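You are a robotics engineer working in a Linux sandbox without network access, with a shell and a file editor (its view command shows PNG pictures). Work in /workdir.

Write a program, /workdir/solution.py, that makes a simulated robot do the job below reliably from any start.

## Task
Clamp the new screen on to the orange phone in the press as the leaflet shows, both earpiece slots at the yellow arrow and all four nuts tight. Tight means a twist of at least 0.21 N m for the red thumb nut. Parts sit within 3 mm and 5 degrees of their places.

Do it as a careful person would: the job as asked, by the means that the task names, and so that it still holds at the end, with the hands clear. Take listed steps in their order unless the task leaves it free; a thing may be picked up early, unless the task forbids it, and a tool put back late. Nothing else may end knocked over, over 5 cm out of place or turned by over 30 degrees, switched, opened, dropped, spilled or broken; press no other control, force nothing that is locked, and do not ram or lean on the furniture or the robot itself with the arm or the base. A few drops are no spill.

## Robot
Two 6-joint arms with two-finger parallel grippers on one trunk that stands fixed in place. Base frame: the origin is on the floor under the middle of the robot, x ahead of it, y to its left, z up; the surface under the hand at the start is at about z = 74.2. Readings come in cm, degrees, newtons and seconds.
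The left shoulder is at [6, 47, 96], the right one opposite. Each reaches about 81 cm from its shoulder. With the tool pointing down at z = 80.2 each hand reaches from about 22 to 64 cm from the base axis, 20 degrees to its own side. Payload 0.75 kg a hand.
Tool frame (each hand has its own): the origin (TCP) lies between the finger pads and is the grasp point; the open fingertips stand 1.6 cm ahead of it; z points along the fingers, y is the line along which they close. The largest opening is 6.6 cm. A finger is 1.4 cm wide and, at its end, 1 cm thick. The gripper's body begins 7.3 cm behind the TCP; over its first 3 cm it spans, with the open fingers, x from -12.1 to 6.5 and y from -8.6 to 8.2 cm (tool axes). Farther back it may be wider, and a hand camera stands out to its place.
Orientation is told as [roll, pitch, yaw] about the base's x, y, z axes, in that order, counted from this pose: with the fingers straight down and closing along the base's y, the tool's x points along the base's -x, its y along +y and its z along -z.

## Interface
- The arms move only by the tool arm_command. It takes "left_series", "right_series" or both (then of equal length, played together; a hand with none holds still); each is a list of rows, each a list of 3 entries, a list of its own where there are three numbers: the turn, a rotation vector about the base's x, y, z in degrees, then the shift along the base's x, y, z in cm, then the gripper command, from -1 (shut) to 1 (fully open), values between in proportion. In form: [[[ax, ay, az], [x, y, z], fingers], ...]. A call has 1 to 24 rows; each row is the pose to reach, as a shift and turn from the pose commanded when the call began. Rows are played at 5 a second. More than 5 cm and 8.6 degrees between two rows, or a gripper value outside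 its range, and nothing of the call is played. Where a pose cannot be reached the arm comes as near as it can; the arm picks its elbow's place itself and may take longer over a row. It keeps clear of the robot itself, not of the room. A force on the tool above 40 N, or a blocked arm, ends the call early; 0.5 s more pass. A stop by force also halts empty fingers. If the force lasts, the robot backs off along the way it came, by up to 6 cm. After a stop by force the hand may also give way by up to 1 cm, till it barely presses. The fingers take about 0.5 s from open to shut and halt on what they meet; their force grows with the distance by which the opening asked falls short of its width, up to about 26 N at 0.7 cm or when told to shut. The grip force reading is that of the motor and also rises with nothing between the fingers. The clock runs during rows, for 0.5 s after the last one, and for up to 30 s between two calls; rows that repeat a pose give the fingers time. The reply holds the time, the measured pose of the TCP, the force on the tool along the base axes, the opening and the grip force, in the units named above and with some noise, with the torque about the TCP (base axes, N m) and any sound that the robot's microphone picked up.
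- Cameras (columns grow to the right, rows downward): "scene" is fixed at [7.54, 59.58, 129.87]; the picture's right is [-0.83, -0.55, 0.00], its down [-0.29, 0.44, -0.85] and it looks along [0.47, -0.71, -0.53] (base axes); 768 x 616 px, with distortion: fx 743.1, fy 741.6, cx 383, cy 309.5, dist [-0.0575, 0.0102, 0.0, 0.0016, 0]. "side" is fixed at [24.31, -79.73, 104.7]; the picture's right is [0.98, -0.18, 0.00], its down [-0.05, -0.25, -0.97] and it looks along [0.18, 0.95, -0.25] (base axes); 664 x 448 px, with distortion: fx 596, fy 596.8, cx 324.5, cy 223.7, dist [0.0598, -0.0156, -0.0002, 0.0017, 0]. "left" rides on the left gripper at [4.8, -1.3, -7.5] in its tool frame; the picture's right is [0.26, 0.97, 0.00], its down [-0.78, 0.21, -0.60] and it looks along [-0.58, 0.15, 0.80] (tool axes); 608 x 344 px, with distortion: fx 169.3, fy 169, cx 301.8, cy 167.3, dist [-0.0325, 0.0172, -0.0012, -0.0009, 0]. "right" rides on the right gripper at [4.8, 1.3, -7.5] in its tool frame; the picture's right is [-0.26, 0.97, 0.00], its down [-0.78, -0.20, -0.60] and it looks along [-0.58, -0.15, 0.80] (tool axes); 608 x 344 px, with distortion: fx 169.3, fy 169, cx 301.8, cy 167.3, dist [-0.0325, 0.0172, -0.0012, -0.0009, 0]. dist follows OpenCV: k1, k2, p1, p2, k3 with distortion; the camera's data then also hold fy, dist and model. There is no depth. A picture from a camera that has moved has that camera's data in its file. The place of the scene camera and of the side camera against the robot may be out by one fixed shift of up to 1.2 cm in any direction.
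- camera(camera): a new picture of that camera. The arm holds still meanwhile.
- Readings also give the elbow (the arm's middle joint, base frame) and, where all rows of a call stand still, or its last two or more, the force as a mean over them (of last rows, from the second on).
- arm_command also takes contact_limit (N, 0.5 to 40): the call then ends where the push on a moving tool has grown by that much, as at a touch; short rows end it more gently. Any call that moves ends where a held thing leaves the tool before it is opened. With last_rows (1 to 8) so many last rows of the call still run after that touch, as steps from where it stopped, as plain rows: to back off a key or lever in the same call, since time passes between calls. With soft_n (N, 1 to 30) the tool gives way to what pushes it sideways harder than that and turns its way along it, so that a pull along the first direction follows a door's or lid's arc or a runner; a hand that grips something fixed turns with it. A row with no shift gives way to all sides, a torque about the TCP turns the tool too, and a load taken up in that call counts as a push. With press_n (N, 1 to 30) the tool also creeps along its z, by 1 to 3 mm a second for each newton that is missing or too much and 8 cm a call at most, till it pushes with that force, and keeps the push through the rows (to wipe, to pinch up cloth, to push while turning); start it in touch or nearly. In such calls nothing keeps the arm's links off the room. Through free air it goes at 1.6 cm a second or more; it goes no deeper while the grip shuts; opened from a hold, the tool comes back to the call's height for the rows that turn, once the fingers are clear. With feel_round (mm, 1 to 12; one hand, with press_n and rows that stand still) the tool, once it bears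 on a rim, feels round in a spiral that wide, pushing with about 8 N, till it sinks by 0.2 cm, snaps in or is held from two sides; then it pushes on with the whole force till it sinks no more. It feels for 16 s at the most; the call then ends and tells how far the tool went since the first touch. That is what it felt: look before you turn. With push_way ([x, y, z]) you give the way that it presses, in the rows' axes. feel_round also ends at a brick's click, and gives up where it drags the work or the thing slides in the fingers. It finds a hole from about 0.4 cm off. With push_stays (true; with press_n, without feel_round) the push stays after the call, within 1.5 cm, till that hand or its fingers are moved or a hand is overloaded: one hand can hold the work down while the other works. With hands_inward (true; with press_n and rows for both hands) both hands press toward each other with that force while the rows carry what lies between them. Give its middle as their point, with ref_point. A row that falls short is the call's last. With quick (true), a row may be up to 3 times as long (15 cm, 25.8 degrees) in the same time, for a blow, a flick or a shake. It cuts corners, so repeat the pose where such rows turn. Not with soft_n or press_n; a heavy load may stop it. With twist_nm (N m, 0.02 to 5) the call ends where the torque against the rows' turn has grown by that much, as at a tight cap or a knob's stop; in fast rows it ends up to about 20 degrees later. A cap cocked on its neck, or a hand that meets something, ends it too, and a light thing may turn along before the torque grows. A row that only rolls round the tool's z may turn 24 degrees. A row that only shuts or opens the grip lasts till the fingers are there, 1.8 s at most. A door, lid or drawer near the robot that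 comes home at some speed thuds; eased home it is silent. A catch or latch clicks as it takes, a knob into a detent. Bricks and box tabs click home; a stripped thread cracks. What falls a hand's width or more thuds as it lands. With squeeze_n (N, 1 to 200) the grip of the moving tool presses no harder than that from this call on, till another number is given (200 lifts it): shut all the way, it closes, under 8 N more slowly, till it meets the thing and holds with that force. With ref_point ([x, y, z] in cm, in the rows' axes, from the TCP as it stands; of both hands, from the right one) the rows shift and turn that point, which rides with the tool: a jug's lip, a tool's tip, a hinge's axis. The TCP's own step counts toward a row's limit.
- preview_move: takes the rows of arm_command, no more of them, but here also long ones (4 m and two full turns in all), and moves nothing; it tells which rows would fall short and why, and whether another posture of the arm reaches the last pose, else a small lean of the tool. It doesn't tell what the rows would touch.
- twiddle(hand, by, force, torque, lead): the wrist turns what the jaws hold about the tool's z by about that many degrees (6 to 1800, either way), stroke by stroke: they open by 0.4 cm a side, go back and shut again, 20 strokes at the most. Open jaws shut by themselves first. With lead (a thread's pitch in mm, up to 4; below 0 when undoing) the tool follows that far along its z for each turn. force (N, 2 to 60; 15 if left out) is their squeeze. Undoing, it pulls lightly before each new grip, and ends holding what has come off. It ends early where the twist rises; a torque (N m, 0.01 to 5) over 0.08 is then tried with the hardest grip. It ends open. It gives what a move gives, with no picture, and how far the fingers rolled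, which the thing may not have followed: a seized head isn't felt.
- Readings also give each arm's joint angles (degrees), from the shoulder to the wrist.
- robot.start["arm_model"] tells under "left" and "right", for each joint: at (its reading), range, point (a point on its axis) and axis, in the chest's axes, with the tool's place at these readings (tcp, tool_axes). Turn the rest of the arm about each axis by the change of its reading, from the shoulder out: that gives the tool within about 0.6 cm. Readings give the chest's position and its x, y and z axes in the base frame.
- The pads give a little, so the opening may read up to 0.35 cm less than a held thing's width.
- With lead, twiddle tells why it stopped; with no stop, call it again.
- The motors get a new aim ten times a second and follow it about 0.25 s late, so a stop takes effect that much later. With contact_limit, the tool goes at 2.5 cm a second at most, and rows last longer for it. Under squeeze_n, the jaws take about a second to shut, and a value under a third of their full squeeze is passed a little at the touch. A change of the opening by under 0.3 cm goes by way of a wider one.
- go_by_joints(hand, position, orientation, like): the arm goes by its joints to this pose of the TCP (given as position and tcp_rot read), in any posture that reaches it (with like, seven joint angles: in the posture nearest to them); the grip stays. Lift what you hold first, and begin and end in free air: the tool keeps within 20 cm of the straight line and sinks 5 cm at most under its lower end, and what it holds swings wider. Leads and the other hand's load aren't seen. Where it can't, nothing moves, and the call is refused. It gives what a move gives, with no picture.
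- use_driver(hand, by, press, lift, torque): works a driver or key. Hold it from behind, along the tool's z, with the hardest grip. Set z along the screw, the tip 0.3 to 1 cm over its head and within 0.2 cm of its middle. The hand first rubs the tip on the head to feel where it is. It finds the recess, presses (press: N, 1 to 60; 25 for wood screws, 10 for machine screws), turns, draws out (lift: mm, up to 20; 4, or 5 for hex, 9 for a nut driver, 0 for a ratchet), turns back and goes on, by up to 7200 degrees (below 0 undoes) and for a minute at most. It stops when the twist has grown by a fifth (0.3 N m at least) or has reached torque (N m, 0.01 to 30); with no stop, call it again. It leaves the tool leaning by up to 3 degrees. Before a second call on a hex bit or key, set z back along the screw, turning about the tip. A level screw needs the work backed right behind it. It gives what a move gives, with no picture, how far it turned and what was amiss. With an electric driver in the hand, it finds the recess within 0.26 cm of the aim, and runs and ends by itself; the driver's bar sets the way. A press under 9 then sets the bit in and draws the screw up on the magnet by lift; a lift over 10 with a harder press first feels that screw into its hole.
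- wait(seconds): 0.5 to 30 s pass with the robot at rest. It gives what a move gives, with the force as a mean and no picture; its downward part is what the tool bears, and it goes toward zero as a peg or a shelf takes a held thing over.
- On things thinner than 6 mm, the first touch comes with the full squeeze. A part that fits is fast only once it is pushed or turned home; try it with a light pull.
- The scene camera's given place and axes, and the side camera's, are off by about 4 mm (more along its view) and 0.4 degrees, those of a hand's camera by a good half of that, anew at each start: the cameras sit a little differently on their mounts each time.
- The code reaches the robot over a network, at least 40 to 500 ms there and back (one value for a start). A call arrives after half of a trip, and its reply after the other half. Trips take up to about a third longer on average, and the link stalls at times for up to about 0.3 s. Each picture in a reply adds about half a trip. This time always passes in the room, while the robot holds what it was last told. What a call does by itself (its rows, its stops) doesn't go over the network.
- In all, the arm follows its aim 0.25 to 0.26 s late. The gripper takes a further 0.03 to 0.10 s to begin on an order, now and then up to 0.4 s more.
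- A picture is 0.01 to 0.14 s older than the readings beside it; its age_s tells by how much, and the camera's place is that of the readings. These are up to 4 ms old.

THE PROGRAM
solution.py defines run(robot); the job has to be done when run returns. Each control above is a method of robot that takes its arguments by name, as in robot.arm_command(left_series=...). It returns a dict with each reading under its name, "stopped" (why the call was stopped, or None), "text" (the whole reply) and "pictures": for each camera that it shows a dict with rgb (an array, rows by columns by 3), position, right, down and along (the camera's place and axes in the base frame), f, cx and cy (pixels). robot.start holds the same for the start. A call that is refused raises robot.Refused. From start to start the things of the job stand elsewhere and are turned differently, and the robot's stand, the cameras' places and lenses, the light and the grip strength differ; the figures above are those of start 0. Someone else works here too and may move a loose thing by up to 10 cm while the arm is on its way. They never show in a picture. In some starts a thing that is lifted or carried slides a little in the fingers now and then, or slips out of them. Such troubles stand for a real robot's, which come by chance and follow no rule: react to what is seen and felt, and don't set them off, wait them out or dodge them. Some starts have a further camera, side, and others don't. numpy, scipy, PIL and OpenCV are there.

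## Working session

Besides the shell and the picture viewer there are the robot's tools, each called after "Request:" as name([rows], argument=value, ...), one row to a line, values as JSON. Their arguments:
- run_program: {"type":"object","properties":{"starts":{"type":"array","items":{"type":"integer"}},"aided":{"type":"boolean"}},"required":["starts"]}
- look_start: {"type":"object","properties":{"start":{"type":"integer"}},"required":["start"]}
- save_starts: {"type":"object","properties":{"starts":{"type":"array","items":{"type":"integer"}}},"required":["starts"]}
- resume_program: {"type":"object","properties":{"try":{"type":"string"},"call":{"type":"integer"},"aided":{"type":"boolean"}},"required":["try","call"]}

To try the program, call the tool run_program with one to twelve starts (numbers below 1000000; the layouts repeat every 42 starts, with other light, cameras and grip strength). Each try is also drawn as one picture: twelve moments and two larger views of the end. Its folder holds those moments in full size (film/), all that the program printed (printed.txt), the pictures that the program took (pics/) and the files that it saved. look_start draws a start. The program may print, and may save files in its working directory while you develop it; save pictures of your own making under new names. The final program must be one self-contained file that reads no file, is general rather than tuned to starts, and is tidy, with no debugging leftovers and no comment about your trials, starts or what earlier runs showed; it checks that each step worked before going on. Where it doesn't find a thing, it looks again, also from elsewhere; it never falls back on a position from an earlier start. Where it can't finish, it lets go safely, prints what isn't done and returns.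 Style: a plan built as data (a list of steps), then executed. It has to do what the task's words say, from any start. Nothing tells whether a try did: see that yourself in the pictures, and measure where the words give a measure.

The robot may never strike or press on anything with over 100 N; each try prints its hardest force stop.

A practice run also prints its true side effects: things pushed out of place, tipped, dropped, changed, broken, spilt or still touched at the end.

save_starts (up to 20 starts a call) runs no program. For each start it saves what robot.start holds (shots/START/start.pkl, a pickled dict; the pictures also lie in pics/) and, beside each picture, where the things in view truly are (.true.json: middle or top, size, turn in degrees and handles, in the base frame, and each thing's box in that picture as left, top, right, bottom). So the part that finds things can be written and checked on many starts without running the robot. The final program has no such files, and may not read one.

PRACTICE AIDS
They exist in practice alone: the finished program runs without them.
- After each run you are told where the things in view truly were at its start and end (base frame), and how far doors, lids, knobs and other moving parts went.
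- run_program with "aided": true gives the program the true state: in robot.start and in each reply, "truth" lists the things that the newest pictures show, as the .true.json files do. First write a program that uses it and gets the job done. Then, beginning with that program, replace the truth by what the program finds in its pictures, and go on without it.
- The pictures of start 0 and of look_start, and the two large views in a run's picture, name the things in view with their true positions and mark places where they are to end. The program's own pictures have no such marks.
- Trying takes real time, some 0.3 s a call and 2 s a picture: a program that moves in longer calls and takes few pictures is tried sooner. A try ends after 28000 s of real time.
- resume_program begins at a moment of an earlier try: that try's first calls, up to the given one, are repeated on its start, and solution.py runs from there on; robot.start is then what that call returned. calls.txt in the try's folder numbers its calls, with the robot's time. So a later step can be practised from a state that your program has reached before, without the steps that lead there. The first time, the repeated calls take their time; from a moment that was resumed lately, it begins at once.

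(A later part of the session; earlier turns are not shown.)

```bash
cd /workdir; cat src/10_geo.py src/20_parts.py src/30_vision.py
```

```text
from dataclasses import dataclass, replace
from itertools import chain, groupby, product
from typing import Callable

import cv2
import numpy as np
from scipy.optimize import least_squares
from scipy.spatial import ConvexHull
from scipy.spatial.transform import Rotation

# Lengths are in cm, angles in degrees, forces in N.  A pose is a 4x4 matrix.

# ---------------------------------------------------------------- geometry

UP = np.array([0.0, 0.0, 1.0])
DOWN_TOOL = np.diag([-1.0, 1.0, -1.0])


def turn(vector):
    return cv2.Rodrigues(np.radians(np.asarray(vector, float)))[0]


def turn_vector(matrix):
    return Rotation.from_matrix(matrix).as_rotvec(degrees=True)


def pose(rot=None, at=(0, 0, 0)):
    m = np.eye(4)
    if rot is not None:
        m[:3, :3] = rot
    m[:3, 3] = at
    return m


def flat(x, y, z, yaw):
    return pose(turn([0, 0, yaw]), (x, y, z))


def inv(m):
    return pose(m[:3, :3].T, -m[:3, :3].T @ m[:3, 3])


def carry(m, points):
    return np.asarray(points, float) @ m[:3, :3].T + m[:3, 3]


def nudged(m, step):
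    """The pose shifted by step[:3] and turned about its own origin by step[3:] (outer axes)."""
    return pose(turn(step[3:]) @ m[:3, :3], m[:3, 3] + step[:3])


def gap(a, b):
    """The step that nudges pose a to pose b."""
    return np.r_[b[:3, 3] - a[:3, 3], turn_vector(b[:3, :3] @ a[:3, :3].T)]


def lever(point, pivot):
    """Maps a nudge about the pivot to the nudge of something that lies at the point."""
    m = np.eye(6)
    m[:3, 3:] = np.radians(np.cross(np.eye(3), point - pivot).T)
    return m


def raised(m, height):
    return pose(m[:3, :3], m[:3, 3] + height * UP)


def spun(m, angle):
    return m @ flat(0, 0, 0, angle)


def yaw_of(m):
    return np.degrees(np.arctan2(m[1, 0], m[0, 0]))


def tilt_of(m):
    return np.degrees(np.arccos(min(1.0, abs(m[2, 2]))))


def wrap(angle, period=360.0):
    return (angle + period / 2) % period - period / 2


def unit(v):
    v = np.asarray(v, float)
    return v / np.maximum(np.linalg.norm(v, axis=-1, keepdims=True), 1e-9)


def squared_up(matrix):
    u, _, vt = np.linalg.svd(matrix)
    return u @ vt


def box(x0, x1, y0, y1, radius=0.0):
    """Counter-clockwise outline of a rectangle, with round corners if a radius is given."""
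    corners = [(x1, y1, 0), (x0, y1, 90), (x0, y0, 180), (x1, y0, 270)]
    if not radius:
        return np.array([c[:2] for c in corners], float)
    points = []
    for x, y, start in corners:
        middle = np.radians(start + 45)
        centre = np.array([x, y]) - radius * np.sign([np.cos(middle), np.sin(middle)])
        angles = np.radians(start + np.array([0, 30, 60, 90]))
        points += list(centre + radius * np.c_[np.cos(angles), np.sin(angles)])
    return np.array(points)


def ring(x, y, radius, count=16):
    angles = np.arange(count) * 2 * np.pi / count
    return np.c_[x + radius * np.cos(angles), y + radius * np.sin(angles)]


def prism(outline, bottom, top):
    return np.vstack([np.c_[outline, np.full(len(outline), z)] for z in (bottom, top)])


def skin(outline, bottom, top):
    """Points about a centimetre apart over the sides and the top of an upright prism."""
    rim = np.vstack([np.linspace(a, b, int(np.linalg.norm(b - a)) + 1, endpoint=False)
                     for a, b in zip(outline, np.roll(outline, -1, 0))])
    middle = rim.mean(0)
    layers = [(rim, z) for z in np.linspace(bottom, top, int(top - bottom) + 2)]
    layers += [(middle + share * (rim[::2] - middle), top) for share in (0.3, 0.65) if len(rim) > 12]
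    return np.vstack([np.c_[points, np.full(len(points), z)] for points, z in layers])


class Solid:
    """A convex body."""

    def __init__(self, corners):
        self.corners = np.asarray(corners, float)
        self.planes = np.unique(ConvexHull(self.corners).equations.round(5), axis=0)

    def hides(self, eye, points):
        """Which points lie behind the body, seen from the eye (all in the body's frame)."""
        start = self.planes[:, :3] @ eye + self.planes[:, 3]
        rate = (points - eye) @ self.planes[:, :3].T
        at = -start / np.where(np.abs(rate) < 1e-9, 1e-9, rate)
        enter = np.where(rate < 0, at, 0).max(1)
        leave = np.where(rate >= 0, at, 0.995).min(1)
        return enter < np.minimum(leave, 0.995)

    def clearance(self, points):
        return (points @ self.planes[:, :3].T + self.planes[:, 3]).max(1)

    def top(self, place, points):
        """The height of the body's top over or under each point, with the body at a place; 0 beside it."""
        normals = self.planes[:, :3] @ place[:3, :3].T
        rise = np.where(np.abs(normals[:, 2]) < 1e-6, 1e-6, normals[:, 2])
        heights = (normals @ place[:3, 3] - self.planes[:, 3] - points[..., :2] @ normals[:, :2].T) / rise
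        top = heights[..., rise > 0].min(-1)
        return np.where(top > heights[..., rise < 0].max(-1), top, 0.0)


def hidden(eye, points, bodies):
    """Which points lie behind one of some bodies (solid, pose), seen from the eye."""
    behind = np.zeros(len(points), bool)
    for solid, place in bodies:
        back = inv(place)
        behind |= solid.hides(carry(back, eye), carry(back, points))
    return behind

# ------------------------------------------------------------------- parts
# Each part has its origin in the middle of its underside and its x along its length,
# toward the earpiece slot (on the press: toward the arrow).

TABLE = 74.2
BRIGHT = np.array([1, 1, 1]) / 3
REDDER = np.array([1.0, 0, 0])
WARMER = np.array([0.6, 0, -0.6])
RUDDIER = np.array([0.7, -0.35, -0.35])
YELLOWER = np.array([0, 0.8, -0.8])


class Outline:
    """A closed line in a level plane, across which a mix of the colours falls outward.

    With a bottom it is the silhouette of an upright prism."""

    def __init__(self, corners, top, mix, bottom=None, spacing=0.3, weight=1.0):
        points, normals = [], []
        for a, b in zip(corners, np.roll(corners, -1, 0)):
            length = np.linalg.norm(b - a)
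            along = (b - a) / length
            trim = 0.12 if length > 0.7 else 0.0
            count = max(1, round((length - 2 * trim) / spacing))
            for s in trim + (np.arange(count) + 0.5) / count * (length - 2 * trim):
                points.append([*(a + s * along), top])
                normals.append([along[1], -along[0], 0])
        self.points, self.normals = np.array(points), np.array(normals)
        self.corners, self.mix, self.bottom, self.weight = corners, mix, bottom, weight

    def seen_from(self, eye):
        points, normals, ways = self.points, self.normals, np.cross(UP, self.normals)
        if self.bottom is not None:
            top = points[0, 2]
            facing = ((eye - points) * normals).sum(1) > 0
            upper, lower = facing != (eye[2] > top), facing != (eye[2] < self.bottom)
            points = np.vstack([points[upper], points[lower] + (self.bottom - top) * UP])
            normals = np.vstack([normals[upper] + UP, normals[lower] - UP])
            ways = np.vstack([ways[upper], ways[lower]])
            rungs = int((top - self.bottom) / 0.3) - 1
            if rungs > 2 and facing.any():
                rays = self.corners - eye[:2]
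                ahead = rays.mean(0)
                angles = np.arctan2(rays @ [-ahead[1], ahead[0]], rays @ ahead)
                for k, sign in ((angles.argmax(), 1), (angles.argmin(), -1)):
                    heights = np.linspace(self.bottom + 0.2, top - 0.2, rungs)
                    points = np.vstack([points, np.c_[np.tile(self.corners[k], (rungs, 1)), heights]])
                    normals = np.vstack([normals, np.tile(sign * unit([-rays[k, 1], rays[k, 0], 0]), (rungs, 1))])
                    ways = np.vstack([ways, np.tile(UP, (rungs, 1))])
        return points, normals, np.tile(self.mix, (len(points), 1)), np.full(len(points), self.weight), ways


class Post:
    """The two flanks of an upright cylinder."""

    def __init__(self, x, y, radius, bottom, top, mix, count=6):
        self.points = np.c_[np.tile([x, y], (count, 1)), np.linspace(bottom, top, count)]
        self.radius, self.mix = radius, mix

    def seen_from(self, eye):
        side = unit(np.cross(UP, eye - self.points))
        normals = np.vstack([side, -side])
        count = len(normals)
        return (np.tile(self.points, (2, 1)) + self.radius * normals, normals,
                np.tile(self.mix, (count, 1)), np.ones(count), np.tile(UP, (count, 1)))


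class Strokes:
    """Straight stretches of a dark body's silhouette."""

    def __init__(self, stretches, inside):
        points, ways = [], []
        for a, b in np.array(stretches, float):
            count = round(np.linalg.norm(b - a) / 0.25)
            points += [a + (b - a) * (k + 1) / (count + 1) for k in range(count)]
            ways += [unit(b - a)] * count
        self.points, self.ways, self.inside = np.array(points), np.array(ways), np.array(inside)

    def seen_from(self, eye):
        normals = unit(np.cross(self.ways, eye - self.points))
        normals *= np.sign(((self.points - self.inside) * normals).sum(1))[:, None]
        count = len(normals)
        return self.points, normals, np.tile(-BRIGHT, (count, 1)), np.ones(count), self.ways


class Frozen:
    """Edges that have been worked out for one place of the eye."""

    def __init__(self, place, points, normals, mixes, weights, ways):
        self.columns = carry(place, points), normals @ place[:3, :3].T, mixes, weights, ways @ place[:3, :3].T

    def seen_from(self, eye):
        return self.columns


class Part:
    """The edges that a part shows, and its bulk as upright prisms (outline, bottom, top)."""

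    def __init__(self, outlines, bulk=(), period=360.0, opaque=None, screens=()):
        self.outlines = outlines
        self.period = period    # the least turn after which it looks the same; 0 if it is round
        self.screens = screens  # bodies that hide its own outlines
        self.solids = [Solid(prism(*block)) for block in bulk]
        self.opaque = self.solids if opaque is None else opaque
        self.cloud = np.vstack([np.zeros((1, 3))] + [skin(*block) for block in bulk])
        self.radius = np.linalg.norm(self.cloud[:, :2], axis=1).max()

    def edges(self, eye):
        """Points, outward normals, colour mixes, weights and directions of the edges that the eye sees."""
        columns = [np.concatenate(c) for c in zip(*(o.seen_from(eye) for o in self.outlines))]
        seen = np.ones(len(columns[0]), bool)
        for solid in self.screens:
            seen &= ~solid.hides(eye, columns[0])
        return [c[seen] for c in columns]


DECK = 1.5
STUD_TOP = 4.7
STUDS = np.array([(5.05, 4.45), (-5.05, -4.45), (-5.05, 4.45), (5.05, -4.45)])
STUD_BULK = [(ring(x, y, 0.38, 8), DECK, STUD_TOP) for x, y in STUDS]
BRACKET_BULK = [(box(*sorted((sx * x0, sx * 6.75)), *sorted((sy * y0, sy * 3.45))), DECK, 2.25)
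                for sx in (1, -1) for sy in (1, -1) for x0, y0 in ((5.15, 2.95), (6.25, 1.85))]
PRESS_BULK = [(box(-8.6, 8.6, -6, 6), 0, DECK)] + STUD_BULK
PRESS = Part([Outline(box(-8.6, 8.6, -5.98, 5.98), DECK, REDDER),
              Outline(np.array([(8.535, 0), (7.09, 1.66), (7.09, -1.66)]), DECK, WARMER, spacing=0.15),
              Outline(box(-6.07, 6.07, -2.735, 2.735), DECK + 0.14, -BRIGHT)]
             + [Post(x, y, 0.387, DECK + 0.3, DECK + 1.3, -BRIGHT) for x, y in STUDS],
             PRESS_BULK, screens=[Solid(prism(*block)) for block in STUD_BULK + BRACKET_BULK])
PHONE = Part([Outline(box(-6.2, 6.2, -2.91, 2.91, 0.6), 0.8, WARMER, bottom=0.5),
              Outline(box(2.075, 4.677, 0.0, 1.975), 0.59, REDDER),
              Outline(box(-4.353, 1.315, -2.08, 2.08), 0.56, -BRIGHT),
              Outline(box(-4.63, 1.95, -1.517, -1.035), 0.53, WARMER)],
             [(box(-6.2, 6.2, -2.9, 2.9), 0, 0.8)])
SCREEN = Part([Outline(box(-6.2, 6.2, -2.9, 2.9, 0.6), 0.5, REDDER, bottom=0.31),
               Outline(box(-5.097, 5.097, -2.597, 2.597), 0.5, -BRIGHT)],
              [(box(-6.2, 6.2, -2.9, 2.9), 0, 0.5)], period=180.0)
HANDLE_BULK = (box(-2.5, 2.5, -0.85, 0.85), 1.2, 3.6)
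HANDLE_EDGE = Outline(box(-2.56, 2.56, -0.871, 0.871, 0.27), 3.6, -BRIGHT, bottom=1.42, spacing=0.2)
HANDLE = Part([HANDLE_EDGE], [HANDLE_BULK], period=180.0)  # all of the clear plate that shows well over the press
PLATE = Part([Outline(box(-7, 7, -5.6, 5.6, 0.5), 1.2, 1.5 * WARMER, bottom=0.47, weight=0.6), HANDLE_EDGE],
             [(box(-7, 7, -5.6, 5.6), 0, 1.2), HANDLE_BULK], period=180.0,
             opaque=HANDLE.solids, screens=[Solid(prism(box(-2.3, 2.3, -0.7, 0.7), 1.6, 3.4))])
NUT = Part([Outline(ring(0, 0, 1.385, 32), 1.7, RUDDIER, bottom=0.48),
            Outline(ring(0, 0, 0.8, 20), 0.48, YELLOWER, bottom=0.0, weight=0.7)]
           + [Outline(ring(0, 0, 0.422, 12), z, -REDDER, weight=0.7) for z in (0.0, 1.7)],
           [(ring(0, 0, 1.4, 12), 0, 1.7)], period=0.0,
           screens=[Solid(prism(ring(0, 0, 1.34), 0.49, 1.69)), Solid(prism(ring(0, 0, 0.77), 0.01, 0.5))])
UPSIDE_DOWN = pose(turn([180, 0, 0]), (0, 0, 1.7))  # a nut that has tumbled, in a level frame under it
ON_SIDE = pose(turn([90, 0, 0]), (0, 1.1, 1.35))
CANTED = pose(turn([38.7, 0, 0]), (0, 0.53, 0.5))  # on the edges of its collar and its rim
NUT_MIDDLE = 0.85 * UP
NUT_WITH_ROOM = Part([], [(ring(0, 0, 3.5, 8), 0, 2.8)], period=0.0)
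NUT_ON_SIDE = Part([], [(box(-1.4, 1.4, -0.6, 1.1), 0, 2.8)])
REST = Part([], [(box(-5, 5, -2.5, 2.5), 0, 1.2)])
# ------------------------------------------------------------------ vision

MOUNT = {hand: pose(squared_up(np.array([[-0.2555 * s, -0.7755, -0.5775],
                                         [0.967, -0.205 * s, -0.153 * s],
                                         [0.0, -0.5975, 0.802]])), at)
         for hand, s, at in (('right', 1, (4.77, 1.26, -7.49)), ('left', -1, (4.76, -1.29, -7.59)))}
FINGER_TIP = Solid([(x, y, 1.8) for x in (0.9, -0.5) for y in (-0.12, 0.45)]
                   + [(x, y, -3) for x in (2.25, -1.7) for y in (-0.12, 1.9)])
FINGER_ROOT = Solid([(x, y, z) for y in (-0.12, 2.5)
                     for x, z in ((2.25, -3), (-1.7, -3), (2.95, -4.2), (2.95, -5.2), (2.2, -6.5), (-1.9, -6.5))])
CARRIAGE = Solid(prism(box(-1.9, 2.3, -0.12, 6.0), -7.6, -6.4))


def finger_solids(opening):
    """The fingers' bodies with their places in the tool's frame."""
    places = [pose(np.diag([1.0, s, 1.0]), (0, s * opening / 2, 0)) for s in (1, -1)]
    return [(solid, place) for place in places for solid in (FINGER_TIP, FINGER_ROOT, CARRIAGE)]


def finger_edges(opening):
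    """The silhouettes of the fingers' ends, as a part in the tool's frame."""
    line = np.array([(-0.94, 0.195, -1), (-0.055, -0.03, 1.6), (0.893, -0.01, 1.6), (0.862, 0.25, 1.6),
                     (1.4, 1.317, -1), (0.8, 0.25, 0.3)]) + (0, opening / 2, 0) + (-0.035, 0, -0.04)
    return Part([Strokes([c[0:2], c[1:3], c[3:5]], c[5]) for c in (line, line * (1, -1, 1))])


class View:
    """A picture, the best guess of its camera's pose, and the bodies that block its sight."""

    def __init__(self, picture, camera=None):
        self.camera = camera
        self.rgb = picture['rgb'].astype(np.float32)
        self.focal = np.array([picture['f'], picture.get('fy', picture['f'])])
        self.centre = np.array([picture['cx'], picture['cy']])
        self.dist = picture.get('dist', np.zeros(5))
        axes = squared_up(np.c_[picture['right'], picture['down'], picture['along']])
        self.told = pose(axes, picture['position'])
        self.pose = self.told
        self.blocks = []  # (solid, its pose in the camera's frame)

    def pixels(self, points):
        local = carry(inv(self.pose), points)
        depth = np.maximum(local[..., 2], 0.05)
        x, y = np.clip(local[..., 0] / depth, -3, 3), np.clip(local[..., 1] / depth, -3, 3)
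        k1, k2, p1, p2, k3 = self.dist
        r = x * x + y * y
        scale = 1 + r * (k1 + r * (k2 + r * k3))
        bent = np.stack([x * scale + 2 * p1 * x * y + p2 * (r + 2 * x * x),
                         y * scale + p1 * (r + 2 * y * y) + 2 * p2 * x * y], -1)
        return bent * self.focal + self.centre

    def sees(self, points, also=()):
        """Which points are in the picture and hidden by nothing; also: more (solid, world pose)."""
        at = self.pixels(points)
        local = carry(inv(self.pose), points)
        seen = (local[:, 2] > 1) & (at > 3).all(1) & (at < np.array(self.rgb.shape[1::-1]) - 4).all(1)
        seen[seen] = ~hidden(np.zeros(3), local[seen], self.blocks) & ~hidden(self.pose[:3, 3], points[seen], also)
        return seen

    def colours(self, at, smooth=cv2.INTER_LINEAR):
        at = at.astype(np.float32)
        return cv2.remap(self.rgb, at[..., 0], at[..., 1], smooth, borderMode=cv2.BORDER_REPLICATE)


def scan(view, part, centre, reach, lie, yaws, cell=0.25, keep=3):
    """The likeliest poses of a part within reach of a point: it lies as given, turned by one of the yaws."""
    span = int(np.ceil(reach / cell))
    margin = int(np.ceil(np.linalg.norm(carry(lie, part.cloud)[:, :2], axis=1).max() / cell)) + 3
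    steps = np.arange(-span - margin, span + margin + 1) * cell
    grid = np.stack([*np.meshgrid(steps, steps), np.zeros((len(steps),) * 2)], -1) + centre
    slopes, maps = {}, {}

    def edge_map(level, mix, sector):
        if level not in slopes:
            points = grid + level * 0.2 * UP
            image = cv2.GaussianBlur(view.colours(view.pixels(points)), (0, 0), 0.6)
            coarse = points[::2, ::2]
            seen = view.sees(coarse.reshape(-1, 3)).reshape(coarse.shape[:2]).astype(np.uint8)
            seen = cv2.erode(cv2.resize(seen, image.shape[:2], interpolation=cv2.INTER_NEAREST), np.ones((3, 3)))
            slopes[level] = (*np.gradient(image, axis=(1, 0)), seen > 0)
        if (level, mix, sector) not in maps:
            across, along, seen = slopes[level]
            gx, gy = across @ np.float32(mix), along @ np.float32(mix)
            c, s = np.cos(sector * np.pi / 12), np.sin(sector * np.pi / 12)
            fall = -(gx * c + gy * s) - np.abs(gy * c - gx * s)
            score = cv2.dilate(np.clip(fall / 9, 0, 1).astype(np.float32), np.ones((2, 2)))
            score = np.where(seen, cv2.blur(score, (2, 2), anchor=(0, 0)), np.float32(0.3))
            maps[level, mix, sector] = score
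        return maps[level, mix, sector]

    size = 2 * span + 1
    scores = np.zeros((len(yaws), size, size), np.float32)
    for total, yaw in zip(scores, yaws):
        place, eye = flat(0, 0, 0, yaw) @ lie, view.pose[:3, 3] - centre
        points, normals, mixes, weights, ways = part.edges(carry(inv(place), eye))
        every = 2 if len(points) > 150 else 1
        points = carry(place, points[::every])
        across = np.cross(ways[::every] @ place[:3, :3].T, points - eye)
        across *= np.sign((across @ place[:3, :3] * normals[::every]).sum(1))[:, None]
        sectors = np.round(np.arctan2(across[:, 1], across[:, 0]) * 12 / np.pi).astype(int) % 24
        cells = np.round(points[:, :2] / cell).astype(int) + margin
        weights = weights[::every] / weights[::every].sum()
        for (i, j), z, mix, sector, weight in zip(cells, points[:, 2], mixes[::every], sectors, weights):
            total += np.float32(weight) * edge_map(round(z / 0.2), tuple(mix), sector)[j:j + size, i:i + size]
    found = []
    for _ in range(keep):
        k, j, i = np.unravel_index(scores.argmax(), scores.shape)
        found.append(flat(centre[0] + (i - span) * cell, centre[1] + (j - span) * cell, centre[2], yaws[k]) @ lie)
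        alike = np.abs(wrap(np.asarray(yaws) - yaws[k], part.period or 360)) < 25
        scores[alike, max(0, j - 4):j + 5, max(0, i - 4):i + 5] = 0
    return found


class Fit:
    """A part's pose in a view, how well its edges bear it out, and what they tell (information)."""

    def __init__(self, place, match, count, total, information):
        self.place, self.information = place, information
        self.match = match                     # the share of the edges in view that were found
        self.count, self.total = count, total  # edges found, and all that the part has

    def worth(self):
        return self.match * self.count


def edge_offsets(view, at, along, across, mixes, reach):
    """How far across its line each edge is found (pixels), and how strong it is there."""
    steps = np.arange(-reach - 1.5, reach + 1.6, 0.5)
    line = at[:, None] + across[:, None] * steps[:, None]
    profile = sum((view.colours(line + shift * along[:, None], cv2.INTER_CUBIC) * mixes[:, None]).sum(2)
                  for shift in (-1, 0, 1)) / 3
    fall, steps = profile[:, :-4] - profile[:, 4:], steps[2:-2]
    rows = np.arange(len(at))
    peak = (fall[:, 1:-1] >= fall[:, :-2]) & (fall[:, 1:-1] >= fall[:, 2:])
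    merit = np.minimum(fall, 25 + 0.15 * fall) * np.exp(-0.5 * (steps / (1.2 * reach)) ** 2)
    best = np.argmax(np.where(peak, merit[:, 1:-1], -1e3), 1) + 1
    before, top, after = fall[rows, best - 1], fall[rows, best], fall[rows, best + 1]
    fine = np.clip(0.5 * (before - after) / np.minimum(before - 2 * top + after, -1e-6), -1, 1)
    return steps[best] + 0.5 * fine, np.where(peak[rows, best - 1], top, 0)


def fit_edges(view, part, start, expected, spread, reaches=(6, 4, 2.5, 2, 1.5), also=()):
    """Fit a part's pose to the edges, under a prior of the given mean and covariance."""
    place, firmness = start, np.linalg.inv(spread)
    for reach in reaches:
        edges = part.edges(carry(inv(place), view.pose[:3, 3]))
        seen = view.sees(carry(place, edges[0]), also)
        if seen.sum() < 8:
            return Fit(place, 0.0, 0, len(seen), np.zeros((6, 6)))
        points, normals, mixes, weights, ways = (column[seen] for column in edges)
        at = view.pixels(carry(place, points))
        along = unit(view.pixels(carry(place, points + 0.02 * ways)) - at)
        across = np.c_[along[:, 1], -along[:, 0]]
        across *= np.sign(((view.pixels(carry(place, points + 0.02 * normals)) - at) * across).sum(1))[:, None]
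        offsets, strength = edge_offsets(view, at, along, across, mixes, reach)
        goal = at + across * offsets[:, None]
        trust = weights * np.clip((strength - 4) / 12, 0, 1)

        def misses(m):
            return ((view.pixels(carry(m, points)) - goal) * across).sum(1)

        base = misses(place)
        slope = np.stack([(misses(nudged(place, 0.01 * e)) - base) / 0.01 for e in np.eye(6)], 1)
        off, step = gap(expected, place), np.zeros(6)
        for scale in np.geomspace(reach, max(0.35, reach / 5), 6):
            weight = trust / (1 + ((base + slope @ step) / scale) ** 2) ** 2 / max(0.7, scale) ** 2
            information = slope.T @ (slope * weight[:, None])
            step = -np.linalg.solve(information + firmness, slope.T @ (weight * base) + firmness @ off)
        place = nudged(place, step)
    tolerance = max(0.8, 0.055 * view.focal[0] / np.linalg.norm(place[:3, 3] - view.pose[:3, 3]))
    good = (np.abs(misses(place)) < tolerance) & (strength > 6)
    return Fit(place, weights[good].sum() / weights.sum(), int(good.sum()), len(seen), information)
```

```bash
cd /workdir; cat src/40_arm.py src/50_world.py
```

```text
# -------------------------------------------------------------------- arms

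SLACK = np.array([0.2, 0.88, 0.28, 0.25, 0.28, 0.3])  # half the dead band of each joint
SAG = np.array([0.0, -1.3, -0.35, 0.0, 0.0, 0.0])     # command less reading in the middle of it
STRAIGHTEST = 25.0                                    # with the elbow read below this, the arm is unruly
STEADY = 48.0                                         # and below this it trembles
FOLD = np.array([0, -0.5, 1, 0, -0.5, 0])             # bends the elbow and draws the hand straight in


class Linkage:
    """Kinematics of one arm: waist, shoulder, elbow and a three-joint wrist."""

    def __init__(self, model, chest):
        live = [i for i, (low, high) in enumerate(model['range']) if high > low]
        self.live = live
        self.limits = np.array(model['range'])[live]
        self.points = np.array(model['point'])[live] + chest
        self.axes = unit(np.array(model['axis'])[live])
        self.home = pose(squared_up(np.array(model['tool_axes']).T), model['tcp'] + chest)
        frames = self.frames(-np.array(model['at'])[live])
        self.points = np.array([carry(f, p) for f, p in zip(frames, self.points)])
        self.axes = np.array([f[:3, :3] @ a for f, a in zip(frames, self.axes)])
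        self.home = frames[-1] @ self.home
        self.shoulder, elbow, wrist = self.points[[1, 2, 4]]
        self.ahead = unit(np.cross(self.axes[1], UP))
        self.upper, self.fore = np.linalg.norm(elbow - self.shoulder), np.linalg.norm(wrist - elbow)
        self.rest = [np.arctan2(v[2], v @ self.ahead) for v in (elbow - self.shoulder, wrist - elbow)]
        self.length = np.linalg.norm(self.home[:3, 3] - wrist)
        self.roll = np.eye(6)[5] * np.sign(self.axes[5] @ self.home[:3, 2])  # a turn about the tool's z

    def frames(self, q):
        m, frames = np.eye(4), []
        for axis, point, angle in zip(self.axes, self.points, q):
            rot = turn(axis * angle)
            m = m @ pose(rot, point - rot @ point)
            frames.append(m)
        return frames

    def forward(self, q):
        return self.frames(q)[-1] @ self.home

    def jacobian(self, q):
        """Nudge of the tool (cm, degrees) for each degree of each joint."""
        frames = self.frames(q)
        tip = carry(frames[-1], self.home[:3, 3])
        axes = np.array([f[:3, :3] @ a for f, a in zip(frames, self.axes)])
        points = np.array([carry(f, p) for f, p in zip(frames, self.points)])
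        return np.vstack([np.radians(np.cross(axes, tip - points)).T, axes.T])

    def inverse(self, tools):
        """Joint angles (elbow up) for a stack of tool poses, and the reach to spare (cm)."""
        wrist = tools[:, :3, 3] - self.length * tools[:, :3, 2] - self.shoulder
        out, height = np.hypot(wrist[:, 0], wrist[:, 1]), wrist[:, 2]
        heading = np.arctan2(wrist[:, 1], wrist[:, 0])
        span = np.clip(np.hypot(out, height), 10, self.upper + self.fore - 1e-3)
        slant = np.arctan2(height, out)
        upper = slant + np.arccos((span ** 2 + self.upper ** 2 - self.fore ** 2) / (2 * span * self.upper))
        fore = slant - np.arccos((span ** 2 + self.fore ** 2 - self.upper ** 2) / (2 * span * self.fore))
        waist = heading - np.arctan2(self.ahead[1], self.ahead[0])
        pitch = self.rest[1] - fore
        arm = Rotation.from_rotvec(waist[:, None] * UP) * Rotation.from_rotvec(pitch[:, None] * self.axes[1])
        frame = squared_up(np.c_[self.axes[3], self.axes[4], np.cross(self.axes[3], self.axes[4])])
        m = frame.T @ arm.inv().as_matrix() @ tools[:, :3, :3] @ self.home[:3, :3].T @ frame
        q = np.degrees(np.c_[waist * self.axes[0, 2], self.rest[0] - upper, pitch - self.rest[0] + upper,
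                             np.arctan2(m[:, 1, 0], -m[:, 2, 0]), np.arccos(np.clip(m[:, 0, 0], -1, 1)),
                             np.arctan2(m[:, 0, 1], m[:, 0, 2]) * np.sign(self.axes[5] @ self.axes[3])])
        return q, self.reach(height) - out

    def reach(self, height):
        """How far out the wrist can be held at this height above the shoulder."""
        lowest = self.rest[0] - np.radians(self.limits[1, 1])
        drop = np.minimum(self.upper * np.sin(lowest) - height, self.fore)
        at_stop = self.upper * np.cos(lowest) + np.sqrt(self.fore ** 2 - np.maximum(drop, 0) ** 2)
        return np.minimum(at_stop, np.sqrt(np.maximum((self.upper + self.fore - 0.35) ** 2 - height ** 2, 0)))

    def joints(self, tool):
        """Joint angles for one tool pose, made exact for the model's slightly skew axes."""
        q = self.inverse(tool[None])[0][0]
        for _ in range(2):
            slope = self.jacobian(q)
            q = q + np.clip(np.linalg.solve(slope.T @ slope + 1e-4 * np.eye(6),
                                            slope.T @ gap(self.forward(q), tool)), -2, 2)
        return q


HAND_BODY = [Solid(prism(box(*x, *y), *z)) for x, y, z in (
    ((2.5, 6.5), (-3.5, 3.5), (-11, -7.3)), ((-3, 3), (-8.6, 8.6), (-10.3, -7.3)),
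    ((-12.3, -3), (-3, 3), (-14, -8.8)), ((-4, 4), (-4.5, 4.5), (-22, -10)))]
HAND_CORNERS = np.vstack([solid.corners for solid in HAND_BODY])
FINGER_BODY = Solid([(x, y, 1.6) for x in (0.7, -0.7) for y in (0, 1.0)]
                    + [(x, y, -3) for x in (2.25, -1.7) for y in (0, 1.9)])
WIDEST = 6.6
SHUT = 0.0


class Arm:
    """Moves one arm through joint readings, making up for the sag and the dead bands of its joints."""

    def __init__(self, robot, hand, world):
        self.robot, self.hand, self.world = robot, hand, world
        self.link = Linkage(robot.start['arm_model'][hand], np.array(robot.start['chest position']))
        self.joints, self.tool, self.camera = hand + ' joints', hand + ' tool', hand
        self.opening, self.squeeze = WIDEST, None
        self.holds, self.hold = None, None  # the thing in hand, and how it was taken
        self.read(robot.start)
        self.aim = self.q + SAG
        self.first, self.fetched = self.q, self.q  # the readings at the start, and where it last took a thing
        self.last_look = self.link.forward(self.q)
        world.arms[self.joints] = self
        world.put(self.joints, None, np.zeros(6), JOINT_ERRORS)
        world.put(self.tool, self.joints, np.eye(4), WOBBLE)
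        world.put(self.camera, self.tool, MOUNT[hand], MOUNT_ERRORS)

    def read(self, reply):
        turned = Rotation.from_euler('xyz', reply[self.hand + '_tcp_rot'], degrees=True).as_matrix()
        self.q = self.link.joints(pose(turned @ DOWN_TOOL, reply[self.hand + '_position']))
        self.width = reply[self.hand + '_width']
        self.push, self.twist = reply[self.hand + '_contact_force'][2], reply[self.hand + '_moment'][2]
        self.stopped = reply.get('stopped')

    def place(self, q=None):
        """The true pose of the tool at these joint readings."""
        values = self.world.values
        return self.link.forward((self.q if q is None else q) + values[self.joints]) @ values[self.tool]

    def solve(self, tool):
        """The joint readings at which the tool truly has this pose."""
        values = self.world.values
        q = self.link.joints(tool @ inv(values[self.tool])) - values[self.joints]
        return q + FOLD * max(0.0, STRAIGHTEST - q[2])

    def strain(self, tools):
        """How near each pose is to the arm's limits; infinite beyond them."""
        q, spare = self.link.inverse(tools.reshape(-1, 4, 4))
        q = q - self.world.values[self.joints]
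        limits = self.link.limits
        margins = np.c_[(limits[1, 1] - 0.4 - q[:, 1]) / 2.5, (q[:, 2] - STRAIGHTEST - 2) / 8,
                        (q[:, 4] - 12) / 8, (limits[4, 1] - 5 - q[:, 4]) / 5,
                        (110 - np.abs(q[:, 3])) / 15, (limits[5, 1] - 5 - np.abs(q[:, 5])) / 4]
        strain = np.exp(-np.maximum(margins, 0)) @ (2, 4, 1, 1, 1, 1)
        return np.where((margins > 0).all(1) & (spare > -0.5), strain, np.inf).reshape(tools.shape[:-2])

    def play(self, aims, hold=1, **options):
        """Command these joint aims, a row each, with further rows where a step is too long."""
        steps, last = [], self.aim
        for aim in aims:
            step = gap(self.link.forward(last), self.link.forward(aim))
            widest_turn = 8 if (aim - last)[:5].any() else 22
            turning = max(np.linalg.norm(step[3:]), abs(aim[5] - last[5]) * (abs(aim[5] - last[5]) > 90))
            count = int(max(np.linalg.norm(step[:3]) / 4.5, turning / widest_turn)) + 1
            steps += list(np.linspace(last, aim, count + 1)[1:])
            last = aim
        steps += [last] * hold
        if self.squeeze:
            options['squeeze_n'] = self.squeeze
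        for part in np.array_split(steps, -(-len(steps) // 24)):
            start = self.link.forward(self.aim)
            rows = [gap(start, self.link.forward(aim)).round(4).tolist() for aim in part]
            rows = [[row[3:], row[:3], 2 * self.opening / WIDEST - 1] for row in rows]
            self.read(self.robot.arm_command(**{self.hand + '_series': rows}, **options))
            self.aim = self.q.copy() if self.stopped else part[-1]
            if self.stopped:
                break

    def follow(self, path, free=True, **options):
        """Pass through these joint readings.  In free air the aim is then squared with the readings."""
        slack = np.clip(self.aim - SAG - self.q, -SLACK, SLACK)
        aims, mark, run = [], self.q, np.zeros(6)
        for q in path:
            step = np.where(np.abs(q - mark) > 0.1, q - mark, 0)
            slack = np.where(step != 0, np.sign(step) * SLACK, slack)
            mark, run = mark + step, np.where(step * run < 0, 0, run) + step
            aims.append(q + SAG + slack)
        self.play(aims, **options)
        if free and not self.stopped:
            reckoned = np.clip(self.aim - SAG - self.q, -SLACK, SLACK)
            self.aim = self.q + SAG + np.where(np.abs(run) > 0.7, slack, reckoned)

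    def square(self, free):
        """In free air, take what the aim lies beyond the dead bands for an error of the model."""
        if free and not self.stopped:
            self.aim = self.q + SAG + np.clip(self.aim - SAG - self.q, -SLACK, SLACK)

    def line(self, goal, pace=1.0, **options):
        """Move the tool straight to a pose, by so many cm a row."""
        start = self.place()
        step = gap(start, goal)
        count = int(max(np.linalg.norm(step[:3]), np.linalg.norm(step[3:]) / 3) / pace) + 1
        self.follow([self.solve(nudged(start, step * (k + 1) / count)) for k in range(count)], **options)

    def settle(self, goal):
        """Reach a near pose exactly: every joint takes a short run-up, as in coming down to it."""
        q = self.solve(goal)
        way = np.where(self.downhill(q) < 0, -1.0, 1.0)
        back, end = q + SAG - way * (0.6 + SLACK), q + SAG + way * SLACK
        self.play([back, back] + list(np.linspace(back, end, 4)), hold=2)
        if not self.stopped:
            self.aim = self.q + SAG + way * SLACK

    def downhill(self, q):
        """The way that each joint turns as the tool goes down from these readings."""
        down = self.solve(raised(self.place(q), -0.5)) - self.solve(self.place(q))
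        return np.where(np.abs(down) > 0.05, np.sign(down), 0.0)

    def jiggle(self):
        """Rock the wrist a little, so that a thing that is pressed on the rim of its place drops in."""
        self.play([self.aim + np.sin(a / 4) * np.r_[0, 0, 0, np.sin(a), np.cos(a), 0.7 * np.sin(1.5 * a)]
                   for a in np.linspace(0, 4 * np.pi, 21)[1:]])

    def grip(self, opening, squeeze=None):
        """Set the fingers' opening; shut, they hold with the given squeeze."""
        self.opening, self.squeeze = opening, squeeze or self.squeeze
        self.play([self.q + SAG if self.stopped else self.aim], hold=3 if opening == SHUT else 0)

    def pinch(self, squeeze):
        """Shut the fingers with the aim in the middle of the dead bands, so that the hand doesn't creep."""
        self.opening, self.squeeze = SHUT, squeeze
        self.play([self.q + SAG], hold=3)

    def roll(self, angle, pace, **options):
        """Turn the tool about its z with the last joint alone, by so many degrees a row."""
        count = int(abs(angle) / pace) + 1
        self.play([self.aim + angle * (k + 1) / count * self.link.roll for k in range(count)], **options)

# ------------------------------------------------------------------- world

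JOINT_ERRORS = (1.0, 1.5, 2.0, 4.0, 2.5, 2.5)          # true joint angles less their readings
WOBBLE = np.array([0.2, 0.2, 0.2, 0.45, 0.45, 0.45])  # what these leave unexplained at the tool
MOUNT_ERRORS = (0.18, 0.15, 0.22, 0.25, 0.25, 0.25)
STAND_ERRORS = (0.8, 0.8, 0.8, 0.45, 0.45, 0.45)
LYING = (2.0, 2.0, 0.03, 0.15, 0.15, 15.0)            # a thing just found that lies on the table,
PERCHED = (2.0, 2.0, 0.6, 0.15, 0.15, 15.0)           # one that may lie on a stand,
ASKEW = (2.0, 2.0, 0.7, 7.0, 7.0, 15.0)               # and one that may lie on anything
MODEL_ERRORS = np.diag(np.square([0.015, 0.015, 0.025, 0.15, 0.15, 0.08]))


class World:
    """Where everything is believed to be: a tree of poses with one covariance (a Kalman filter).

    An arm's root holds the errors of its joint readings; its tool and camera hang on it, and so does
    what it holds."""

    def __init__(self):
        self.values, self.parents, self.slots, self.arms = {}, {}, {}, {}
        self.cov = np.zeros((0, 0))

    def put(self, name, parent, value, spread):
        """Set a pose within its parent anew, forgetting what was known of it."""
        if name not in self.slots:
            self.slots[name] = slice(len(self.cov), len(self.cov) + 6)
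            self.cov = np.pad(self.cov, (0, 6))
        self.values[name], self.parents[name] = value, parent
        self.cov[self.slots[name]] = self.cov[:, self.slots[name]] = 0
        self.loosen(name, spread)

    def loosen(self, name, spread):
        self.cov[self.slots[name], self.slots[name]] += np.diag(np.square(spread))

    def fade(self, name, share, spread):
        """Keep only a share of what is known of a small offset."""
        slot = self.slots[name]
        self.values[name] = nudged(np.eye(4), share * gap(np.eye(4), self.values[name]))
        self.cov[slot] *= share
        self.cov[:, slot] *= share
        self.loosen(name, spread * np.sqrt(1 - share ** 2))

    def locate(self, name):
        """A pose in the base frame, and how it is nudged by each unknown."""
        slope = np.zeros((6, len(self.cov)))
        if name is None:
            return np.eye(4), slope
        if name in self.arms:
            arm = self.arms[name]
            q = arm.q + self.values[name]
            slope[:, self.slots[name]] = arm.link.jacobian(q)
            return arm.link.forward(q), slope
        base, slope = self.locate(self.parents[name])
        place = base @ self.values[name]
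        slope = lever(place[:3, 3], base[:3, 3]) @ slope
        slope[:, self.slots[name]] += np.kron(np.eye(2), base[:3, :3])
        return place, slope

    def place(self, name, frame=None):
        return inv(self.locate(frame)[0]) @ self.locate(name)[0]

    def relative(self, name, frame):
        """As locate, but with the nudges that the frame doesn't share."""
        (place, slope), (base, base_slope) = self.locate(name), self.locate(frame)
        return place, slope - lever(place[:3, 3], base[:3, 3]) @ base_slope

    def rehang(self, name, parent):
        """From now on the thing moves with this parent."""
        place, slope = self.relative(name, parent)
        base = self.place(parent)
        change = np.eye(len(self.cov))
        change[self.slots[name]] = np.kron(np.eye(2), base[:3, :3].T) @ slope
        self.cov = change @ self.cov @ change.T
        self.values[name], self.parents[name] = inv(base) @ place, parent

    def expect(self, name, view):
        """Where a view should show a thing: the pose, its nudges and their covariance."""
        view.pose = self.place(view.camera)
        place, slope = self.relative(name, view.camera)
        return place, slope, slope @ self.cov @ slope.T + MODEL_ERRORS

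    def absorb(self, name, view, fit):
        """Take in a fit made under the prior that expect gave."""
        place, slope, spread = self.expect(name, view)
        cross, miss = self.cov @ slope.T, gap(place, fit.place)
        step = cross @ np.linalg.solve(spread, miss)
        for other, slot in self.slots.items():
            if other in self.arms:
                self.values[other] = self.values[other] + step[slot]
            else:
                self.values[other] = nudged(self.values[other], step[slot])
        gain = np.linalg.solve(np.eye(6) + fit.information @ spread, fit.information)
        self.cov -= cross @ gain @ cross.T
        self.cov = (self.cov + self.cov.T) / 2
        for arm in self.arms:  # long steps aren't quite straight
            self.loosen(arm, np.full(6, 0.01 * step[self.slots[arm]] @ step[self.slots[arm]]))
        view.pose = self.place(view.camera)
```

```bash
cd /workdir; cat src/60_eyes.py
```

```text
# ------------------------------------------------------------------ seeing

NUTS = ['nut 1', 'nut 2', 'nut 3', 'nut 4']
PARTS = {'press': PRESS, 'phone': PHONE, 'screen': SCREEN, 'plate': PLATE, 'rest': REST, **dict.fromkeys(NUTS, NUT)}
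REST_HEIGHT = 1.2
GOOD_MATCH = 0.66
FAIR_MATCH = {PRESS: 0.5, PLATE: 0.5, NUT: 0.56}  # parts that reflections or shadows often break up
TUMBLED_MATCH = 0.4                               # a tumbled nut is seen against the room, and often dark


def slot_cue(slot, bezel):
    return max(0.0, 0.94 - slot[0] / bezel[0]) if bezel[0] > 90 else 0.0


def arrow_cue(arrow, deck):
    return max(0.0, (arrow[0] - arrow[2] - deck[0] + deck[2]) / max(arrow[0], 60) - 0.1)


# What marks the leading end of a thing: a stretch across it, a plain stretch beside it, and the test.
MARKS = {'screen': ([np.linspace((5.71, a, 0.5), (5.71, b, 0.5), 7) for a, b in ((-0.6, 0.6), (-2.0, -1.3))], slot_cue),
         'press': ([np.linspace((7.6, a, DECK), (7.6, b, DECK), 7) for a, b in ((-0.5, 0.5), (-3.2, -2.2))], arrow_cue)}

# Points of a part, the way they face (up, down or any) and a test that most of them must pass.
# By its edges alone, the phone may pass for the screen, and a nut's brass collar for its top.
TINTS = {SCREEN: [(Outline(box(-5.95, 5.95, -2.75, 2.75), 0.5, BRIGHT).points, 0, lambda r, g, b: r < 1.6 * b + 10)],
         NUT: [(np.c_[ring(0, 0, 0.95), np.full(16, 1.2)], 0, lambda r, g, b: r > 1.4 * g),
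               (np.c_[ring(0, 0, 0.65), np.full(16, 1.7)], 1, lambda r, g, b: r - g > g - b),
               (np.c_[ring(0, 0, 0.6), np.zeros(16)], -1, lambda r, g, b: r - g < 2 * (g - b))]}


def tinted(view, part, place, others):
    """Whether a part has its proper colours, as far as they show."""
    eye = carry(inv(place), view.pose[:3, 3])
    for points, facing, test in TINTS.get(part, []):
        if not facing or facing * eye[2] * view.focal[0] / (eye @ eye) > 6:
            points = carry(place, points)
            passed = test(*view.colours(view.pixels(points[None]))[0].T)[view.sees(points, others)]
            if passed.sum() < (0.6 if part is NUT else 0.8) * len(passed):
                return False
    return True


class Eyes:
    """Takes pictures, finds the things in them and keeps the world up to date."""

    def __init__(self, robot, world, arms):
        self.robot, self.world, self.arms = robot, world, arms
        self.known = set()
        self.finds, self.disproved = {}, []    # which camera found a thing where, and finds that didn't hold
        self.lead = dict.fromkeys(MARKS, 0.0)  # evidence that the mark is at the end that x points to
        self.fixed = [name for name in robot.start['pictures'] if name not in arms]
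        for name in self.fixed:
            world.put(name, None, View(robot.start['pictures'][name]).told, STAND_ERRORS)

    def look(self, camera):
        view = View(self.robot.camera(camera=camera)['pictures'][camera], camera)
        if camera in self.arms:
            arm, reading = self.arms[camera], view.told @ inv(MOUNT[camera])
            arm.q = arm.link.joints(reading)
            way = gap(arm.last_look, reading) / np.repeat([9.0, 35.0], 3)
            self.world.fade(arm.tool, 0.997 * np.exp(-way @ way), WOBBLE)
            arm.last_look = reading
            back = inv(self.world.values[camera])
            view.blocks = [(solid, back @ place) for solid, place in finger_solids(arm.width)]
        view.pose = self.world.place(camera)
        return view

    def sight_fingers(self, view):
        """Learn how the camera sits on its hand from where it shows the fingers."""
        arm, blocks = self.arms[view.camera], view.blocks
        place, _, spread = self.world.expect(arm.tool, view)
        view.blocks = []
        fit = fit_edges(view, finger_edges(arm.width), place, place, spread, (8, 6, 4, 3, 2, 1.5))
        view.blocks = blocks
        if fit.match > GOOD_MATCH:
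            self.world.absorb(arm.tool, view, fit)

    def in_the_way(self, name):
        """The bodies that may hide a thing."""
        return [(solid, self.world.place(other)) for other in self.known - {name, 'rest'}
                for solid in PARTS[other].opaque]

    def rivals(self, name):
        """Where the other things of the same looks are."""
        return [self.world.place(other)[:3, 3] for other in self.known - {name} if PARTS[other] is PARTS[name]]

    def afloat(self, name, place):
        """Whether a nut at a place would have nothing under its middle."""
        under = Room(self.world, self.known - {name}).floor(carry(place, [NUT_MIDDLE]))[0]
        return PARTS[name] is NUT and carry(place, NUT.cloud)[:, 2].min() > under + 0.7

    def shows(self, view, name):
        """The share of a thing's edges that should be in plain view."""
        place = self.world.place(name)
        points = PARTS[name].edges(carry(inv(place), view.pose[:3, 3]))[0]
        return view.sees(carry(place, points), self.in_the_way(name)).mean()

    def looks_of(self, name):
        """The part by whose edges a thing is followed."""
        over_press = 'press' in self.world.values and np.linalg.norm(self.world.place(name, 'press')[:2, 3]) < 9
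        return HANDLE if name == 'plate' and over_press else PARTS[name]

    def regain_press(self, view, spread):
        """Find the press together with what lies in it, after a shift that may have been large."""
        world, outlines, eye = self.world, [], view.pose[:3, 3]
        load = {name for name in self.known if world.parents[name] == 'press'}
        for name in sorted(load - {'phone', 'screen'} if 'plate' in load else load) + ['press']:
            place = world.place(name)
            edges = self.looks_of(name).edges(carry(inv(place), eye))
            seen = ~hidden(eye, carry(place, edges[0]), self.in_the_way(name))
            outlines.append(Frozen(world.place(name, 'press'), *(column[seen] for column in edges)))
        before = world.cov.copy()
        world.loosen('press', spread)
        if self.follow(view, 'press', Part(outlines, PRESS_BULK), (), GOOD_MATCH, 60):
            self.known.add('press')
            return True
        world.cov = before
        return False

    def track(self, view, name):
        """Find a thing about where it is believed to be, and take in what that tells."""
        part = self.looks_of(name)
        tumbled = self.world.place(name)[2, 2] < 0.5
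        match = TUMBLED_MATCH if tumbled else FAIR_MATCH.get(part, GOOD_MATCH)
        return self.follow(view, name, part, self.in_the_way(name), match)

    def follow(self, view, name, part, others, match, count=12):
        place, _, spread = self.world.expect(name, view)
        errors = np.sqrt(np.diag(spread))
        turning = errors[5] if part.period else 0.0
        doubt = errors[:3].max() + np.radians(turning) * part.radius
        blur = doubt * view.focal[0] / np.linalg.norm(place[:3, 3] - view.pose[:3, 3])
        reaches = (6, 4, 2.5, 2, 1.5) if blur > 1 else (3, 2, 1.5)

        def fit_from(start, *how):
            fit = fit_edges(view, part, start, place, spread, *how, also=others)
            own = max(2.0, np.linalg.norm(fit.place[:3, 3] - place[:3, 3]))
            if any(np.linalg.norm(fit.place[:3, 3] - at) < own for at in self.rivals(name)):
                fit.match = 0.0
            return fit

        fit = fit_from(place, reaches)
        if blur > 2.5 and fit.match < 0.9:
            yaws = 3.0 * np.arange(-int(turning), int(turning) + 1)
            starts = scan(view, part, place[:3, 3], 3 * errors[:2].max() + 0.5, pose(place[:3, :3]), yaws)
            fit = max([fit, *map(fit_from, starts)], key=Fit.worth)
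        miss = gap(place, fit.place)
        found = fit.match >= match and fit.count >= count and miss @ np.linalg.solve(spread, miss) < 60
        if not (found and tinted(view, part, fit.place, others)):
            return False
        self.world.absorb(name, view, fit)
        if name in MARKS:
            self.lead[name] += self.mark_strength(view, name, 0) - self.mark_strength(view, name, 180)
        return True

    def search(self, view, name, areas):
        """Seek a thing, turned any way, in areas given as (middle, reach, how far from level it may lie)."""
        part = PARTS[name]
        others = self.in_the_way(name)
        taken = self.rivals(name) + [at for camera, at in self.disproved if camera == view.camera]
        lies = [(np.eye(4), np.arange(0, part.period or 1, 4.0))]
        if part is NUT and name in self.world.values:
            lies += [(UPSIDE_DOWN, [0.0]), (ON_SIDE, np.arange(0, 360, 15.0)), (CANTED, np.arange(0, 360, 20.0))]
        finds = []
        for (centre, reach, spread), (lie, yaws) in product(areas, lies):
            for start in scan(view, part, np.array(centre), reach, lie, yaws, 0.25 if part is NUT else 0.35, keep=8):
                if in_work_area(start) and all(np.linalg.norm(start[:3, 3] - at) > 2.2 for at in taken):
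                    self.world.put('guess', None, start, spread)
                    fit = fit_edges(view, part, start, start, self.world.expect('guess', view)[2], also=others)
                    plain = fit.match > (0.65 if part is PLATE else 0.75) and fit.count > 0.4 * fit.total
                    if plain and tinted(view, part, fit.place, others) and not self.afloat(name, fit.place):
                        place = nudged(start, gap(start, fit.place) * (np.array(spread) > 0.65))
                        odds = (0.85 if spread is ASKEW else 1) * (0.93 if start[2, 2] < 0.9 else 1)
                        finds.append((odds * fit.worth() / fit.total, place, spread))
        if not finds:
            return
        self.known.discard(name)
        self.world.put(name, None, *max(finds, key=lambda find: find[0])[1:])
        if name in MARKS:
            self.lead[name] = 0.0
        if self.track(view, name):
            self.known.add(name)
            self.finds[name] = view.camera, self.world.place(name)[:3, 3]

    def mark_strength(self, view, name, angle):
        """How plainly a thing's mark shows at one of its ends."""
        stretches, cue = MARKS[name]
        points = carry(spun(self.world.place(name), angle), stretches)
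        if not view.sees(points.reshape(-1, 3), self.in_the_way(name)).all():
            return 0.0
        return cue(*np.median(view.colours(view.pixels(points)), axis=1))

    def turn_round(self, name, angle):
        """Count a thing's turn from another direction in which it looks alike."""
        self.world.values[name] = spun(self.world.values[name], angle)
        if name in MARKS and angle:
            self.lead[name] *= -1


def in_work_area(place):
    x, y = place[:2, 3]
    return 28 < x < 68 and abs(y) < 48
```

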